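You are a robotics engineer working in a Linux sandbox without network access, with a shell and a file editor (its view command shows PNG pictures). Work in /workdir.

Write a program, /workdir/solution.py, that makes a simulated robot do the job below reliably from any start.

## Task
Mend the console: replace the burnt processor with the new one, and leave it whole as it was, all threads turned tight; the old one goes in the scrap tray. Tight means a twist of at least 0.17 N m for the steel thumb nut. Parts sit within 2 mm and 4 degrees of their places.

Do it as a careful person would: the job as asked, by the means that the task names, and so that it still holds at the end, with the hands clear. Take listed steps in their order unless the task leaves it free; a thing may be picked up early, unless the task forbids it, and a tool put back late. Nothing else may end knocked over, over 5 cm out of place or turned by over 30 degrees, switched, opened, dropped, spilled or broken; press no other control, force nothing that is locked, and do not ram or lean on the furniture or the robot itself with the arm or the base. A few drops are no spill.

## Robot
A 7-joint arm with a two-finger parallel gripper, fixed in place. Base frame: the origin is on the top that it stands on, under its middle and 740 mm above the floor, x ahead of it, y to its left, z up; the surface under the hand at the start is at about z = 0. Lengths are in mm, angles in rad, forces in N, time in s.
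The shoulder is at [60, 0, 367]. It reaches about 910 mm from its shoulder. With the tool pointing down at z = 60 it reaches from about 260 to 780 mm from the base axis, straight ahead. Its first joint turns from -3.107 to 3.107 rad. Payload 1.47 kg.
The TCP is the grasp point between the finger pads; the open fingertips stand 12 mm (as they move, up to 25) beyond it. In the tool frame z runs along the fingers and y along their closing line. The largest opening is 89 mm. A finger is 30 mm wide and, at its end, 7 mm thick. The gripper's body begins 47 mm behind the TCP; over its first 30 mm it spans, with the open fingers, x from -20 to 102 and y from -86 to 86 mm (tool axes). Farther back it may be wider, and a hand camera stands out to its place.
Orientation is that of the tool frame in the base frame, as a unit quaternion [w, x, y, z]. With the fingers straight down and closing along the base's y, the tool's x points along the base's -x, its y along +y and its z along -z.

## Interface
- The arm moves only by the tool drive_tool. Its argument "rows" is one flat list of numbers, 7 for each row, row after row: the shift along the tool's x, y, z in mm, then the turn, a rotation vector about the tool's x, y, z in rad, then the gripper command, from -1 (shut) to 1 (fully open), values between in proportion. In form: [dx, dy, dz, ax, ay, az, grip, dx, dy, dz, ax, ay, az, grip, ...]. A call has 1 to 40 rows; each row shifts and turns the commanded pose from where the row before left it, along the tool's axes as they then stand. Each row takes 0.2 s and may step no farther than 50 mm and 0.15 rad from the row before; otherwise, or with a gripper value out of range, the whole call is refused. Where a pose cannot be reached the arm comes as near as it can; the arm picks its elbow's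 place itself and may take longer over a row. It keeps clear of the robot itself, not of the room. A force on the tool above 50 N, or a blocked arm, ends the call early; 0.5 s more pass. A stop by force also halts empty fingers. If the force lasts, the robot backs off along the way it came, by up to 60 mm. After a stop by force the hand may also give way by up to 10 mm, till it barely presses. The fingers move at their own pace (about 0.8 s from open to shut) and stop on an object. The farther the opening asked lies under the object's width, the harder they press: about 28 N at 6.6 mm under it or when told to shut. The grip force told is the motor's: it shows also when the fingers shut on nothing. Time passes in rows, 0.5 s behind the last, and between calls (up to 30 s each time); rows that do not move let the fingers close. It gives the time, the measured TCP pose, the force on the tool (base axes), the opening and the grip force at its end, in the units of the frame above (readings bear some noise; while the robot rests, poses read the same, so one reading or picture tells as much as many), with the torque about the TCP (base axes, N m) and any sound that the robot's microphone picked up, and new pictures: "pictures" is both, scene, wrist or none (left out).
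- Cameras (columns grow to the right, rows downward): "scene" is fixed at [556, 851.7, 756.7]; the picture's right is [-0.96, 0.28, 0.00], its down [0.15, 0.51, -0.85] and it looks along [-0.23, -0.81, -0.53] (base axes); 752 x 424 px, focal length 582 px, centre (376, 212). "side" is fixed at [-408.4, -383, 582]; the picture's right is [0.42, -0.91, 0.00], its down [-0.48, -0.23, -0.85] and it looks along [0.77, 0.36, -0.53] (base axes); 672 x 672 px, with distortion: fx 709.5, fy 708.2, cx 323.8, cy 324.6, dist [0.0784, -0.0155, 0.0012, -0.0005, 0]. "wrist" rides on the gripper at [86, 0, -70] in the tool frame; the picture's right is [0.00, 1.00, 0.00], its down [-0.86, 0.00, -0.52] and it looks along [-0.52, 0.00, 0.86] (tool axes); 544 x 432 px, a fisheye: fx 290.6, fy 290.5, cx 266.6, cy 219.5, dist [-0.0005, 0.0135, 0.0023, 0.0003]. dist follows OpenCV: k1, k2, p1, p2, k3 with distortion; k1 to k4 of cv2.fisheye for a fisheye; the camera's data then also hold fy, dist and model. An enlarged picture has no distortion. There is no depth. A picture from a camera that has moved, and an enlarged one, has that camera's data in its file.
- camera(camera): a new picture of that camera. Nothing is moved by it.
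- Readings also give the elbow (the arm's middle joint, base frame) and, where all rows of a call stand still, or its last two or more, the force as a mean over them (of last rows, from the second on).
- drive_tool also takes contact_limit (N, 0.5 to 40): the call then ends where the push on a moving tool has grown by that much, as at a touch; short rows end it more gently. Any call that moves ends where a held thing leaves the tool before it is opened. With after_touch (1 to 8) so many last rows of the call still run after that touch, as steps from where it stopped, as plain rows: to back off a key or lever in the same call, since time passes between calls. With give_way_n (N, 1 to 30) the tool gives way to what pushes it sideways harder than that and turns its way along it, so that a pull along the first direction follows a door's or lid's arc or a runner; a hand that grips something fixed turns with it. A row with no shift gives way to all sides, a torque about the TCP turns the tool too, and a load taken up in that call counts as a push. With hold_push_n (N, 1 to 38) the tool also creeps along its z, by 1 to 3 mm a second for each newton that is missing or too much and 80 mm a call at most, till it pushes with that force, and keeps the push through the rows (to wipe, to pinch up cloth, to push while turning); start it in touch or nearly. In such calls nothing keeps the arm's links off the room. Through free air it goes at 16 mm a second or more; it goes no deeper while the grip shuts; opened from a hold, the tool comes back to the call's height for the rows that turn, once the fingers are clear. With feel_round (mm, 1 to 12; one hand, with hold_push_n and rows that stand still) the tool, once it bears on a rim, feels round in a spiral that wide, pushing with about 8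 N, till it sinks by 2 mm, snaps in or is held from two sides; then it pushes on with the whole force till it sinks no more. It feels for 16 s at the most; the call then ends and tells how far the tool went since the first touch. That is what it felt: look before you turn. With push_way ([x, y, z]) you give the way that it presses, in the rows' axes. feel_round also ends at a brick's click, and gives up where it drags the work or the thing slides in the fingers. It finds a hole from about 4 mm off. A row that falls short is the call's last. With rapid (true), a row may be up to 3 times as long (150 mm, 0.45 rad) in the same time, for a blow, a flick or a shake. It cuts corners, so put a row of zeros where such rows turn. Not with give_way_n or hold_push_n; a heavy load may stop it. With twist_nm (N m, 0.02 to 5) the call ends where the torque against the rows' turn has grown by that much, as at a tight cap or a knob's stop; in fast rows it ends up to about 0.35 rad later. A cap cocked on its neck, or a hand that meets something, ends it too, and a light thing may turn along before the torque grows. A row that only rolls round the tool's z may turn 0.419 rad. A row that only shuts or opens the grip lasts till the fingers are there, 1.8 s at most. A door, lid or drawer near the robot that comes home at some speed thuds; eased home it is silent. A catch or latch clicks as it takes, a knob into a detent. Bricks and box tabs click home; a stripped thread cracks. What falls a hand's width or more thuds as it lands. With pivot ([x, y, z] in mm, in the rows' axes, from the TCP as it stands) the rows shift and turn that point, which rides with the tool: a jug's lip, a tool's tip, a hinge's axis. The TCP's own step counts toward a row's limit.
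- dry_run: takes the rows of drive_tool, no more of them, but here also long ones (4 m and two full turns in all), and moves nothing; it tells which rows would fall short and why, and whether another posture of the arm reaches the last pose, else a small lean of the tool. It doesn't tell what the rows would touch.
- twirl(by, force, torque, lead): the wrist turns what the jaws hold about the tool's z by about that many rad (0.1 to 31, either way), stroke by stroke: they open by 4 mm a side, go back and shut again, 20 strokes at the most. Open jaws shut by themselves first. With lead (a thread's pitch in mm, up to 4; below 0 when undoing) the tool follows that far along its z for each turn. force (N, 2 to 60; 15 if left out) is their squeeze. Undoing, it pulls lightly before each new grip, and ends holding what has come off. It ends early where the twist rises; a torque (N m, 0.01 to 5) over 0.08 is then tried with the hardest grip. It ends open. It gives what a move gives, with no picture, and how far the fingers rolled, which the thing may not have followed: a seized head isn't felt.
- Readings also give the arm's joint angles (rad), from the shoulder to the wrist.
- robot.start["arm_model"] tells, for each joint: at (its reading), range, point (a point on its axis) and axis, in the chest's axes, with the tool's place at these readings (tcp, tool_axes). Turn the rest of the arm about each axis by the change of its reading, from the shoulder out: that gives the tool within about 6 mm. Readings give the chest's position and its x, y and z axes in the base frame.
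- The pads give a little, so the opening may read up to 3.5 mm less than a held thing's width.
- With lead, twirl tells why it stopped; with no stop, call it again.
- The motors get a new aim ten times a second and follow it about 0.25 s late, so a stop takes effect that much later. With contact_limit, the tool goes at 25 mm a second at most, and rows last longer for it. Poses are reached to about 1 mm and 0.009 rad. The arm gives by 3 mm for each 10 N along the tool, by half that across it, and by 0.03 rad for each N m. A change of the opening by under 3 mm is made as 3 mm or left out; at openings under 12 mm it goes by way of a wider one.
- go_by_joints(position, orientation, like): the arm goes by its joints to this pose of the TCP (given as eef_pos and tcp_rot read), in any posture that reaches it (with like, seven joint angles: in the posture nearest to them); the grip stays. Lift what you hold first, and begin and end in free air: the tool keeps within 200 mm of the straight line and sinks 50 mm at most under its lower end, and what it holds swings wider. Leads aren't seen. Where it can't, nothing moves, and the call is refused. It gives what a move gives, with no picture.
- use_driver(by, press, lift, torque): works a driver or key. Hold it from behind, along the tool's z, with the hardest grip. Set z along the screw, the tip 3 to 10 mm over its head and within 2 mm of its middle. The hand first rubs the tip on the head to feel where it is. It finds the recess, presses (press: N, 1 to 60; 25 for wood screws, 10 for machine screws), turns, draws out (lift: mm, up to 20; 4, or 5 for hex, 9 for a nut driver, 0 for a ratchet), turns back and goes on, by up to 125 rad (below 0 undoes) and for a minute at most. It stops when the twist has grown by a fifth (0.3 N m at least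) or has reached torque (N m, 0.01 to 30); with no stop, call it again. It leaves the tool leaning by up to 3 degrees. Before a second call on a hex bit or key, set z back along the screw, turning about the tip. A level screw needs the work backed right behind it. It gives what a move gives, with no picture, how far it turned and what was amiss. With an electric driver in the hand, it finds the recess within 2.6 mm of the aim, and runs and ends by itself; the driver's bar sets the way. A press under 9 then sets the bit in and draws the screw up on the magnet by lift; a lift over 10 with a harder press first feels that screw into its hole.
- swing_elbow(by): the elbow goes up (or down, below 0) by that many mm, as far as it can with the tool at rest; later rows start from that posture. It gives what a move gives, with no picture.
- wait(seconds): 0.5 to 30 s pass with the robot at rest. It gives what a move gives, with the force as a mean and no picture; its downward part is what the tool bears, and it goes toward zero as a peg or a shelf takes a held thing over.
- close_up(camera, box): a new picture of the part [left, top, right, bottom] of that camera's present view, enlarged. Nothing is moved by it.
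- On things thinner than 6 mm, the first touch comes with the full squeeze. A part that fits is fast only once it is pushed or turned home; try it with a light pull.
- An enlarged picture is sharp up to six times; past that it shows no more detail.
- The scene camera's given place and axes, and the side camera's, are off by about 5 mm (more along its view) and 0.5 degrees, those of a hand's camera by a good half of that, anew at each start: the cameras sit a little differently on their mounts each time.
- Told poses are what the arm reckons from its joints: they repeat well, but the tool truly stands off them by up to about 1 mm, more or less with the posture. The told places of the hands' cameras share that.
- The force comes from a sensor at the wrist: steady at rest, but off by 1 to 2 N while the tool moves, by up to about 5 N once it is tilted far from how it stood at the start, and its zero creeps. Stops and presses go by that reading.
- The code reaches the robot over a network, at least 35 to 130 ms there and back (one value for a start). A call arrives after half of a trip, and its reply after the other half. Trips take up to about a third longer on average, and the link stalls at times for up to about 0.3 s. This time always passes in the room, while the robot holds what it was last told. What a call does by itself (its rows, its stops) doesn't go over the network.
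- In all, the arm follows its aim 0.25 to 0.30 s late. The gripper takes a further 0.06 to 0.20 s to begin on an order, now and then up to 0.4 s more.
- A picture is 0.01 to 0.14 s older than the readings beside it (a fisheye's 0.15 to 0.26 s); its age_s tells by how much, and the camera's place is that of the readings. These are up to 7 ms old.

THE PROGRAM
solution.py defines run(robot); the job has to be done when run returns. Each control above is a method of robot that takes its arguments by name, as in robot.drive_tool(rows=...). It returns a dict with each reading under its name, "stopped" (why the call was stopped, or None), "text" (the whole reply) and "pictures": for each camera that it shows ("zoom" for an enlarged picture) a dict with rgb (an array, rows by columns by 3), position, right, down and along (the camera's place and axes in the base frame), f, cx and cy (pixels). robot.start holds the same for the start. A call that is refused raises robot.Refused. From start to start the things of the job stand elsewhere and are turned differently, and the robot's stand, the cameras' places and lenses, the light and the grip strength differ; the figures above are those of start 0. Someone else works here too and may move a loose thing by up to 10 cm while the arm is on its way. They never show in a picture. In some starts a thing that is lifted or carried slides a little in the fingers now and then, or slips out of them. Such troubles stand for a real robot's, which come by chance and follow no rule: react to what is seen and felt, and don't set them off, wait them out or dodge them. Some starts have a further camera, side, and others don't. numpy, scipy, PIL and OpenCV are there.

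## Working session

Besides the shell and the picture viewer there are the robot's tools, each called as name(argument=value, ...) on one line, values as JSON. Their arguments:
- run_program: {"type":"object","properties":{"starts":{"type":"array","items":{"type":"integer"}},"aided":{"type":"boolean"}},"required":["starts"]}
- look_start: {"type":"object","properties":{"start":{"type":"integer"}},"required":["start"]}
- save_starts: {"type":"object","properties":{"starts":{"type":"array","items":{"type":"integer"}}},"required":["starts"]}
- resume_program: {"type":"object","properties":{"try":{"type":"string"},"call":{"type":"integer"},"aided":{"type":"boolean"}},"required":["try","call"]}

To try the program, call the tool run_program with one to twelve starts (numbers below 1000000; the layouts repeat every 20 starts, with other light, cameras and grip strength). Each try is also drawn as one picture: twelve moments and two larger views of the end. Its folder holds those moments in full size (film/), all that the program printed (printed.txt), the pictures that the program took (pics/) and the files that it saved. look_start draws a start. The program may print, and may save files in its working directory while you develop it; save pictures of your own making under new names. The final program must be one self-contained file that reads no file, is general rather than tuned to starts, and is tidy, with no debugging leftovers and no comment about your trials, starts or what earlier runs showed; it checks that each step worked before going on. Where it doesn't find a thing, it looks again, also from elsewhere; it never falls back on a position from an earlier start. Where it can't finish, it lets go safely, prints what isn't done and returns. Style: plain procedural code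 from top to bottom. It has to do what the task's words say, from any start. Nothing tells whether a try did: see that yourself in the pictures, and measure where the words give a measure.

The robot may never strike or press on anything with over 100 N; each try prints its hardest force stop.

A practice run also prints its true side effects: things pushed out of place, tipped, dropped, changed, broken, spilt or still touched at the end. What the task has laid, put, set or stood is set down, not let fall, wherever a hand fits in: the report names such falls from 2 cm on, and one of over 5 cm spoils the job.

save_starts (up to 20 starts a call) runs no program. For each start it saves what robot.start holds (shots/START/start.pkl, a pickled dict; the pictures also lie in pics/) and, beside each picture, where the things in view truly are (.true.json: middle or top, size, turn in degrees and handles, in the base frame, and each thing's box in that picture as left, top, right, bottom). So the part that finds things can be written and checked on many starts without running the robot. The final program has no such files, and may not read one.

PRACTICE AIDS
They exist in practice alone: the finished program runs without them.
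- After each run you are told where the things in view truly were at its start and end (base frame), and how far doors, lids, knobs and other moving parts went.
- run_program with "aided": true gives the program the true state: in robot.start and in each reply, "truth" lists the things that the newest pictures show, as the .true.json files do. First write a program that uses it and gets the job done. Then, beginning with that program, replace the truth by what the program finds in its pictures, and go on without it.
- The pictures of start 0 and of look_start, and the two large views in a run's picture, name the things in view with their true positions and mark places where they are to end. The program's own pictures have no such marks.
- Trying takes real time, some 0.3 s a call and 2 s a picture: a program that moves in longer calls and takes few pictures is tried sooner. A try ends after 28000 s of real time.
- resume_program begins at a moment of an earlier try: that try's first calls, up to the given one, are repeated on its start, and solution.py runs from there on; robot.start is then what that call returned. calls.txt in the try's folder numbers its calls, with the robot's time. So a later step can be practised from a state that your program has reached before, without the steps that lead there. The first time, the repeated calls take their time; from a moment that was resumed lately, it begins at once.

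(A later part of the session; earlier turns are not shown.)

```bash
cd /workdir && ls && cat src/e_arm.py src/f_look.py
```

```text
att.py
ba.py
build.py
cal.pkl
cpu.py
dbg.py
dev.py
dims.json
dims.py
e1.py
e10.py
e11.py
e2.py
e3.py
e4.py
e5.py
e9.py
ed.py
inh.py
lib0.py
mont.py
moves.py
old_board.py
pics
plan_test.py
runs
shots
slides.py
solution.py
src
src_v1
src_v2
src_v3
src_v4
src_v5
src_v6
src_v7
start0
steps.py
t1.py
t121.py
t1b.py
t2.py
t28.py
t28b.py
t3.py
t4.py
t5.py
t_up.py
tab.py
tcal.py
tfix.py
tip_test.py
v1.py
v2.py
vis0.py
x_break.py
x_drop.py
x_elbow.py
x_end.py
x_ik.py
x_m.py
x_short.py
x_slip.py
x_st.py
x_t.py
x_tip.py
# ---------------------------------------------------------------- moving the arm

def hand_pose(xyz, heading, lean=0.0):
    """The fingers down, the camera's side toward the heading; lean swings the fingertips that way."""
    return pose(xyz, heading) @ motion(turn=[np.pi, 0, 0]) @ motion(turn=[0, lean, 0])


def heading_of(tool):
    return np.arctan2(tool[0, 1], -tool[1, 1])


def lean_of(tool):
    return np.arctan2(tool[2, 0], -tool[2, 2])


def polar(point):
    """Radius and bearing about the arm's first joint."""
    x, y = point[0] - SHOULDER[0], point[1] - SHOULDER[1]
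    return np.hypot(x, y), np.arctan2(y, x)


def from_polar(radius, bearing, z):
    return np.array([SHOULDER[0] + radius * np.cos(bearing), SHOULDER[1] + radius * np.sin(bearing), z])


def roll_of(tool):
    """The last joint's angle at this pose, with the elbow up."""
    return wrap(polar(tool[:3, 3])[1] - heading_of(tool))


def in_reach(tool):
    """Whether the wrist joint, which is 247 mm behind the TCP and 76 mm off the tool's axis, is in the arm's span."""
    way, along = apply(tool, [0, 0, -247]) - SHOULDER, tool[:3, 2]
    return np.hypot(way @ along, np.linalg.norm(np.cross(way, along)) - 76) < 644


def note(reply):
    w, x, y, z = reply["tcp_rot"]
    STATE["tool"] = motion(reply["eef_pos"] + STATE["bias"], Rotation.from_quat([x, y, z, w]).as_rotvec())
    STATE["width"], STATE["joints"], STATE["load"] = reply["grip_width"], reply["joint angles"], -reply["ft_force"][2]
    return reply


def grip_command():
    return float(np.clip(2 * STATE["opening"] / FULL_OPENING - 1, -1, 1))


def drive(robot, targets, step=45.0, **options):
    """Moves the tool in straight lines through the poses; tells whether it got there."""
    rows, passed = [], [STATE["aim"]]
    for target in targets:
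        shift = target[:3, 3] - passed[-1][:3, 3]
        turn = Rotation.from_matrix(passed[-1][:3, :3].T @ target[:3, :3]).as_rotvec()
        count = int(max(np.linalg.norm(shift) / step, np.linalg.norm(turn) / 0.14)) + 1
        for _ in range(count):
            row = np.r_[passed[-1][:3, :3].T @ shift, turn] / count
            rows.append([*map(float, row), grip_command()])
            passed.append(passed[-1] @ motion(row[:3], row[3:]))
    for first in range(0, len(rows), 40):
        reply = note(robot.drive_tool(rows=sum(rows[first:first + 40], []), **options))
        if reply["stopped"] or any(key.startswith("out of reach") for key in reply):
            STATE["aim"] = STATE["tool"]
            return False
    in_step = np.linalg.norm(passed[-1][:3, 3] - STATE["tool"][:3, 3]) < 3.5
    STATE["aim"] = passed[-1] if in_step else STATE["tool"]
    return True


def set_fingers(robot, opening):
    STATE["opening"] = opening
    if note(robot.drive_tool(rows=[0, 0, 0, 0, 0, 0, grip_command()]))["stopped"]:
        STATE["aim"] = STATE["tool"]


def roll(robot, by, step=0.41, **options):
    """Turns the hand about its own axis; gives the reason why it stopped short, if it did."""
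    count = int(abs(by) / step) + 1
    rows = [0, 0, 0, 0, 0, float(by) / count, grip_command()] * count
    stopped = note(robot.drive_tool(rows=rows, **options))["stopped"] or ""
    STATE["aim"] = STATE["tool"] if stopped else STATE["aim"] @ motion(turn=[0, 0, by])
    return stopped


def rise(robot, height):
    if STATE["aim"][2, 3] < height - 1:
        drive(robot, [raised(STATE["aim"], height - STATE["aim"][2, 3])], 30)


def poses_along(points, target, height):
    """Poses at the height over the points, on which the hand rolls and leans evenly from its pose to the target's."""
    start = STATE["aim"]
    wrist = STATE["joints"][6] + wrap(roll_of(start) - STATE["joints"][6])
    turns = np.linspace([wrist, lean_of(start)], [roll_of(target), lean_of(target)], len(points))
    return [hand_pose([*point[:2], height], polar(point)[1] - turn, lean) for point, (turn, lean) in zip(points, turns)]


def travel(robot, target, height):
    """Goes up to the height, round the base to above the target, and down to it; tells whether it got there."""
    a, b = polar(STATE["aim"][:3, 3]), polar(target[:3, 3])
    length = np.hypot(b[0] - a[0], max(a[0], b[0]) * (b[1] - a[1]))
    turn = abs(b[1] - a[1]) + abs(roll_of(target) - STATE["joints"][6])
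    points = [from_polar(*place, 0) for place in np.linspace(a, b, int(max(length / 43, turn / 0.135)) + 2)]
    return drive(robot, [*poses_along(points, target, max(height, target[2, 3], STATE["aim"][2, 3])), target])


def line_up(robot, target):
    """Brings the measured pose onto a target close by; the arm heeds small corrections only as part of a move."""
    drive(robot, [target], 15)
    for _ in range(4):
        note(robot.wait(seconds=0.5))
        turn = Rotation.from_matrix(target[:3, :3] @ STATE["tool"][:3, :3].T).as_rotvec()
        if distance(target, STATE["tool"]) < 0.35 and abs(turn[2]) < 0.005:
            break
        aim = motion(turn=0.8 * turn) @ STATE["aim"]
        aim[:3, 3] = STATE["aim"][:3, 3] + 0.8 * (target[:3, 3] - STATE["tool"][:3, 3])
        drive(robot, [raised(aim, 3), aim])


def lower(robot, by, limit, step=4.0):
    """Goes straight down, or up, till a touch; tells whether it went the whole way."""
    return drive(robot, [raised(STATE["aim"], -by)], step, contact_limit=limit)


def untwist_arm(robot, allowed):
    """Brings the arm into its plain posture, high over the bench, if upper arm or forearm has rolled too far."""
    bearing = float(polar(STATE["aim"][:3, 3])[1])
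    plain = [bearing, -0.3, 0.0, 2.2, 0.0, 1.2, 0.0]
    for radius in (360, 460):
        if max(abs(STATE["joints"][2]), abs(STATE["joints"][4])) < allowed:
            return
        high = hand_pose(from_polar(radius, bearing, CLEAR_HEIGHT), bearing)
        travel(robot, high, CLEAR_HEIGHT)
        x, y, z, w = map(float, Rotation.from_matrix(high[:3, :3]).as_quat())
        with suppress(robot.Refused):
            note(robot.go_by_joints(position=high[:3, 3].tolist(), orientation=[w, x, y, z], like=plain))
            STATE["aim"] = high
# ---------------------------------------------------------------- finding things

def place_of(name):
    """Where a thing is thought to be: in the hand, on its seat or on its own."""
    if name == STATE["held"]:
        return STATE["tool"] @ STATE["in_hand"]
    if name in STATE["seated"]:
        return STATE["places"]["console"] @ THINGS[name]["seat"]
    return STATE["places"][name]


def others(name):
    """The known things but this one, as pairs of shape and pose."""
    return [(THINGS[other], place_of(other)) for other in STATE["places"] if other != name]


def covers_for(name):
    return [(shape["boxes"], T) for shape, T in others(name)]


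def hand_view(picture):
    return dict(make_view(picture, True), tool=STATE["tool"], hand=[(hand_boxes(STATE["width"]), STATE["tool"])])


def look_wide(robot):
    note(robot.wait(seconds=0.5))
    return hand_view(robot.camera(camera="wrist")["pictures"]["wrist"])


def look_at(robot, shape, T, margin=12.0):
    """An enlarged picture of the hand camera round the shape at T."""
    note(robot.wait(seconds=0.5))
    lens = dict(STATE["lens"], told=STATE["tool"] @ STATE["mount"])
    points = apply(T, shape["edges"][::3, :3])
    pixels = project(lens, np.vstack([points + margin * step for step in np.vstack([np.eye(3)[:2], -np.eye(3)[:2]])]))
    low, high = (np.clip(corner, (70, 8), (470, 408)) for corner in (pixels.min(0), pixels.max(0)))
    half = np.clip((high - low).max() / 2, 45, 175)
    middle = np.clip((low + high) / 2, half, np.array(lens["rgb"].shape[1::-1]) - half)
    box = [int(x) for x in (*(middle - half), *(middle + half))]
    return hand_view(robot.close_up(camera="wrist", box=box)["pictures"]["zoom"])


def coloured_right(view, shape, T):
    """Whether a round or square thing, whose edges alone could deceive, shows its colour at T."""
    if shape["period"] >= np.pi:
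        return True
    colour, spots = shape["colours"][0]
    points = apply(T, spots)
    pixels = project(view, points)
    pixels = pixels[inside(view, pixels) & ~behind(view, points, view["hand"])].astype(int)
    return len(pixels) > 0 and has_colour(view["rgb"], colour)[pixels[:, 1], pixels[:, 0]].mean() > 0.3


def turns_of(shape):
    """The yaws at which the shape is sought."""
    return np.arange(0, shape["period"], max(3.5 / shape["radius"], 0.05)) if shape["period"] else np.zeros(1)


def best_fit(view, shape, guesses, spread, covers, least=0.6):
    """The pose near one of the guesses that the picture confirms best, or None."""
    fits = [fit_pose(view, shape, T, spread, covers) for T in guesses]
    fits = [(T, share) for T, share in fits if share > least and coloured_right(view, shape, T)]
    return max(fits, key=lambda fit: fit[1])[0] if fits else None


def at_rest(view, shape, T, covers):
    """The pose made exact by the level that the thing lies on, where the picture bears that out."""
    ray = T[:3, 3] - camera_pose(view)[:3, 3]
    drop = min((level - T[2, 3] for level in shape["levels"]), key=abs)
    if abs(drop) > 0.03 * abs(ray[2]):
        return T
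    guess = pose(T[:3, 3] + ray * drop / ray[2], yaw_of(T))
    flat, share = fit_pose(view, shape, guess, (2, 2, 0.05, 0.001, 0.001, 0.03), covers, (2, 1.5, 0.8))
    return flat if share > agreement(view, shape, T, covers) - 0.15 else T


def find_in(view, name, guess, reach, spread=LYING):
    """The pose of a thing that the picture shows within reach of the guess, or None."""
    shape, covers = THINGS[name], covers_for(name)
    T = None if shape["keyed"] else best_fit(view, shape, [guess], spread, covers, 0.8)
    if T is None:
        yaws = np.linspace(-0.4, 0.4, 41) if name == "console" else wrap(turns_of(shape), shape["period"] or 1)
        guesses = [guess, *scan(view, shape, guess, reach, yaws, 3)]
        if shape["keyed"]:
            guesses = [T @ pose([0, 0, 0], k * np.pi / 2) for T in guesses for k in range(4)]
        else:
            guesses += [guess @ pose([x, y, 0]) for x, y in ring(0, 0, 6, 0, count=8)[:, :2]]
        T = best_fit(view, shape, guesses, spread, covers, 0.6 if name == "console" else 0.72)
    return T if T is None or name == "console" else at_rest(view, shape, T, covers)


def find_fallen(robot, name, point):
    """Looks near the point for a part that lies tilted or on top of something; gives its pose or None."""
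    shape, covers = THINGS[name], covers_for(name)
    if "seat" not in shape:
        return None
    view = look_at(robot, shape, pose([*point[:2], 20]), 70)
    tilts = [(0, 0, 0), *ring(0, 0, 0.22, 0, count=6)[:, :3], *ring(0, 0, 0.48, 0, count=12)[:, :3]]
    guesses = [T for level in (10, 35, 60) for tilt in tilts
               for T in scan(view, shape, motion([*point[:2], level], tilt), 90, turns_of(shape), 1)]
    fits = [fit_pose(view, shape, T, TILTED, covers, (6, 4, 2.5, 1.5)) for T in guesses]
    turns = np.arange(4) * np.pi / 2 if shape["keyed"] else [0]
    likeliest = [T @ pose([0, 0, 0], turn) for T, _ in sorted(fits, key=lambda fit: -fit[1])[:5] for turn in turns]
    return best_fit(view, shape, likeliest, TILTED, covers, 0.72)


def side_up(view, name, guess, reach):
    """The shape, upright or upturned, that a nut within reach of the guess shows."""
    guesses = [guess, *scan(view, UPRIGHT_NUT, guess, reach, [0], 2)]
    upright, upturned = (max(fit_pose(view, shape, T, LYING, covers_for(name))[1] for T in guesses)
                         for shape in (UPRIGHT_NUT, UPTURNED_NUT))
    return UPTURNED_NUT if upturned > max(upright, 0.72) else UPRIGHT_NUT


def sight(robot, name, guess, reach, spread=LYING):
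    """Looks from where the hand is for a thing within reach of the guess; gives its pose or None."""
    view = look_at(robot, THINGS[name], guess, reach)
    if name in NUTS:
        THINGS[name].update(side_up(view, name, guess, reach))
    return find_in(view, name, guess, reach, spread)


def levelled(T):
    return pose(T[:3, 3], yaw_of(T))


def viewpoint(point, heading, height):
    """A pose in reach from which the hand camera sees the point."""
    radius, bearing = polar(point)
    lean = np.clip((radius - 680) / 250, 0, 0.7)
    if lean > 0 or abs(wrap(bearing - heading)) > 2.2:
        heading = bearing
    return hand_pose(from_polar(np.clip(radius, 200 if height < 200 else 280, 690), bearing, height), heading, lean)


def console_in(view, guess, reach, yaws):
    """The whole console's pose or None. Until the hand camera is calibrated, it may seem too near or too far."""
    guesses = [T for up in range(-18, 19, 6) for T in scan(view, WHOLE_CONSOLE, raised(guess, up), reach, yaws, 3)]
    return best_fit(view, WHOLE_CONSOLE, guesses, (5, 5, 5, 0.015, 0.015, 0.05), ())


def find_console(robot):
    """Takes the fixed cameras' word for where the console is, and looks there from above."""
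    views = [make_view(picture, camera == "wrist") for camera, picture in robot.start["pictures"].items()]
    for attempt in range(4):
        fits = [fit_pose(view, WHOLE_CONSOLE, T, (8, 8, 5, 0.01, 0.01, 0.08), reaches=(8, 5, 3, 2)) for view in views
                for T in scan(view, WHOLE_CONSOLE, pose([*SHOULDER[:2], 0]), 720, np.arange(0, 2 * np.pi, 0.1), 3)]
        for guess, _ in sorted(fits, key=lambda fit: -fit[1])[:2]:
            untwist_arm(robot, 0.3)
            travel(robot, viewpoint(guess[:3, 3], yaw_of(guess), OVERVIEW_HEIGHT + 40), CLEAR_HEIGHT)
            view = look_at(robot, WHOLE_CONSOLE, guess, 100)
            T = console_in(view, pose([*guess[:2, 3], 0]), 180, np.arange(0, 2 * np.pi, 0.05))
            if T is not None:
                return pose([*T[:2, 3], 0], yaw_of(T))
        bearing = polar(STATE["aim"][:3, 3])[1]
        travel(robot, viewpoint(from_polar(350, bearing + 0.5 * (-1) ** attempt, 0), bearing, 420), 420)
        views = [look_wide(robot)] + [make_view(robot.camera(camera=camera)["pictures"][camera], False)
                                      for camera in robot.start["pictures"] if camera != "wrist"]
    raise Stuck("the console was not found")


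def track_console(robot):
    """Measures the console anew from where the hand is; tells whether it is where it was thought to be."""
    before = STATE["places"]["console"]
    T = sight(robot, "console", before, 15, (3, 3, 0.5, 0.002, 0.002, 0.03))
    if T is None:
        T = sight(robot, "console", before, 120, (3, 3, 1, 0.003, 0.003, 0.05))
    if T is None:
        T = search(robot, "console")
    STATE["places"]["console"] = levelled(T)
    return distance(T, before) < 6 and abs(wrap(yaw_of(T) - yaw_of(before))) < 0.1


def fit_mount(views):
    """Fits the hand camera's error and the console's place to the views; tells whether they all agree."""
    console = place_of("console")
    seen = [console_in(view, console, 40, np.linspace(-0.1, 0.1, 11)) for view in views]
    if any(T is None for T in seen):
        return False
    parts = [(name, np.linalg.inv(console) @ place_of(name)) for name in ("console", "fan", *NUTS)]

    def placed(x):
        STATE["mount_error"] = motion(x[:3], x[3:6])
        STATE["places"]["console"] = console @ pose([x[6], x[7], 0], x[8])
        return place_of("console")

    def gaps(x):
        return np.concatenate([edge_gaps(match, shape, placed(x) @ seat) for match, shape, seat in matches])

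    x = np.zeros(9)
    for tolerance, reach in ((10, 1.5), (1, 1.5), (0.3, 1), (0.3, 0.8)):
        matches = [(match_edges(view, THINGS[name], T @ seat, reach, covers_for(name)), THINGS[name], seat)
                   for view, T in zip(views, seen) for name, seat in parts]
        x = robust_fit(gaps, x, (3, 3, 5, 0.008, 0.008, 0.008, 10, 10, 0.03), tolerance)
        seen = [placed(x)] * len(views)
    return all(agreement(view, THINGS["console"], placed(x), covers_for("console")) > 0.6 for view in views)


def fit_bias(views):
    """Fits by how much the told TCP stands sideways off the place that the camera's told poses give it."""
    slopes = np.vstack([np.hstack([view["tool"][:3, :3], np.eye(3)[:, :2]]) for view in views])
    gaps = np.concatenate([view["told"][:3, 3] - view["tool"][:3, 3] for view in views])
    STATE["bias"][:2] = np.linalg.lstsq(slopes, gaps, rcond=None)[0][3:]
    STATE["tool"], STATE["aim"] = (pose(STATE["bias"]) @ STATE[key] for key in ("tool", "aim"))


def calibrate(robot):
    """Finds how the hand camera sits on its mount, from views of the console with the hand turned several ways."""
    for attempt in range(3):
        console, views = place_of("console"), []
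        for height, turn in ((230, 0.0), (160, -2.0), (160, 0.9), (160, 0.0)):
            travel(robot, viewpoint(console[:3, 3], yaw_of(console) + turn + 0.2 * attempt, height), height)
            views.append(look_at(robot, THINGS["console"], console))
        if fit_mount(views):
            fit_bias(views)
            return
        STATE["mount_error"] = np.eye(4)
        STATE["places"]["console"] = find_console(robot)
    raise Stuck("the hand camera could not be calibrated")


def spot_in(robot, view, name, centre):
    """Seeks a thing in a wide picture and checks each likely place in an enlarged one; gives its pose or None."""
    shape = THINGS[name]
    twins = [place_of(other) for other in set(NUTS) - {name} - STATE["seated"] if name in NUTS]
    for level in (0,) if name in ("console", "tray") else (3, 18):
        for guess in scan(view, shape, pose([*centre[:2], level], yaw_of(place_of("console"))), 330, turns_of(shape)):
            if not coloured_right(view, shape, guess) or fit_pose(view, shape, guess, LYING)[1] < 0.35:
                continue
            T = sight(robot, name, guess, 12)
            if T is not None and all(distance(T, twin) > 15 for twin in twins):
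                return T
    return None


def lookouts():
    """Points round the console from above which the whole work place is seen."""
    offsets = [(190, 60, 0), (-120, 60, 0), (40, 190, 0), (-300, 20, 0), (230, -40, 0), (0, 0, 0)]
    return apply(place_of("console"), offsets)


def search(robot, name):
    """Looks for a thing from several places, first where it was last, and there also for one that has fallen."""
    last = [STATE["places"][name][:3, 3]] * 2 if name in STATE["places"] else []
    for k, point in enumerate([*last, *lookouts()]):
        travel(robot, viewpoint(point, yaw_of(place_of("console")) + 1.6 * (k == 1), 230), 230)
        T = spot_in(robot, look_wide(robot), name, point)
        if T is None and k < len(last):
            T = find_fallen(robot, name, point)
        if T is not None:
            return T
    raise Stuck(f"the {name} was not found")


def bench_in(view):
    """Which cells of the bench's map the picture shows bare."""
    half, frame = (MAP_HALF, MAP_HALF), STATE["map_frame"]
    rgb, seen = top_view(view, frame, half, MAP_STEP, 0)
    gx, gy = gradients(np.log(rgb + 10), 0.8)
    smooth = np.hypot(gx, gy).max(2) < 0.03
    grey = (rgb.min(2) > 0.86 * rgb.max(2)) & (rgb.mean(2) > 70) & (rgb.mean(2) < 200)
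    eye = camera_pose(view)[:3, 3]
    seen &= np.linalg.norm(grid_points(frame, half, MAP_STEP, 0) - eye, axis=2) < 2 * eye[2]
    return smooth & grey & (cv2.erode(seen.astype(np.uint8), np.ones((5, 5), np.uint8)) > 0)


def cells_near(points, radius):
    """The cells of the bench's map within the radius of the points' hull."""
    cells = np.round((apply(np.linalg.inv(STATE["map_frame"]), points)[:, :2] + MAP_HALF) / MAP_STEP).astype(np.int32)
    mask = cv2.fillConvexPoly(np.zeros(STATE["bench"].shape, np.uint8), cv2.convexHull(cells), 1)
    return cv2.distanceTransform(1 - mask, cv2.DIST_L2, 3) <= radius / MAP_STEP


def survey(robot):
    """Finds the tray and the new processor, and maps where the bench is bare and where nothing tall can stand."""
    STATE["map_frame"], bare = place_of("console"), False
    for point in lookouts()[:3]:
        travel(robot, viewpoint(point, yaw_of(place_of("console")), OVERVIEW_HEIGHT), OVERVIEW_HEIGHT)
        view = look_wide(robot)
        bare = bare | bench_in(view)
        for name in ("new processor", "tray"):
            T = None if name in STATE["places"] else spot_in(robot, view, name, point)
            if T is not None:
                STATE["places"][name] = levelled(T)
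    for name in ("new processor", "tray"):
        if name not in STATE["places"]:
            STATE["places"][name] = levelled(search(robot, name))
    wide = cv2.morphologyEx(bare.astype(np.uint8), cv2.MORPH_OPEN, np.ones((5, 5), np.uint8))
    _, patches = cv2.connectedComponents(wide)
    rim = np.round((outline(rectangle(0, -14, 135, 98), 0)[:, :2] + MAP_HALF) / MAP_STEP).astype(int)
    STATE["bench"] = np.isin(patches, patches[rim[:, 1], rim[:, 0]]) & (patches > 0)
    known = [cells_near(apply(T, shape["edges"][:, :3]), 45) for shape, T in others(None)]
    STATE["low"] = np.any([STATE["bench"], *known], 0)
```

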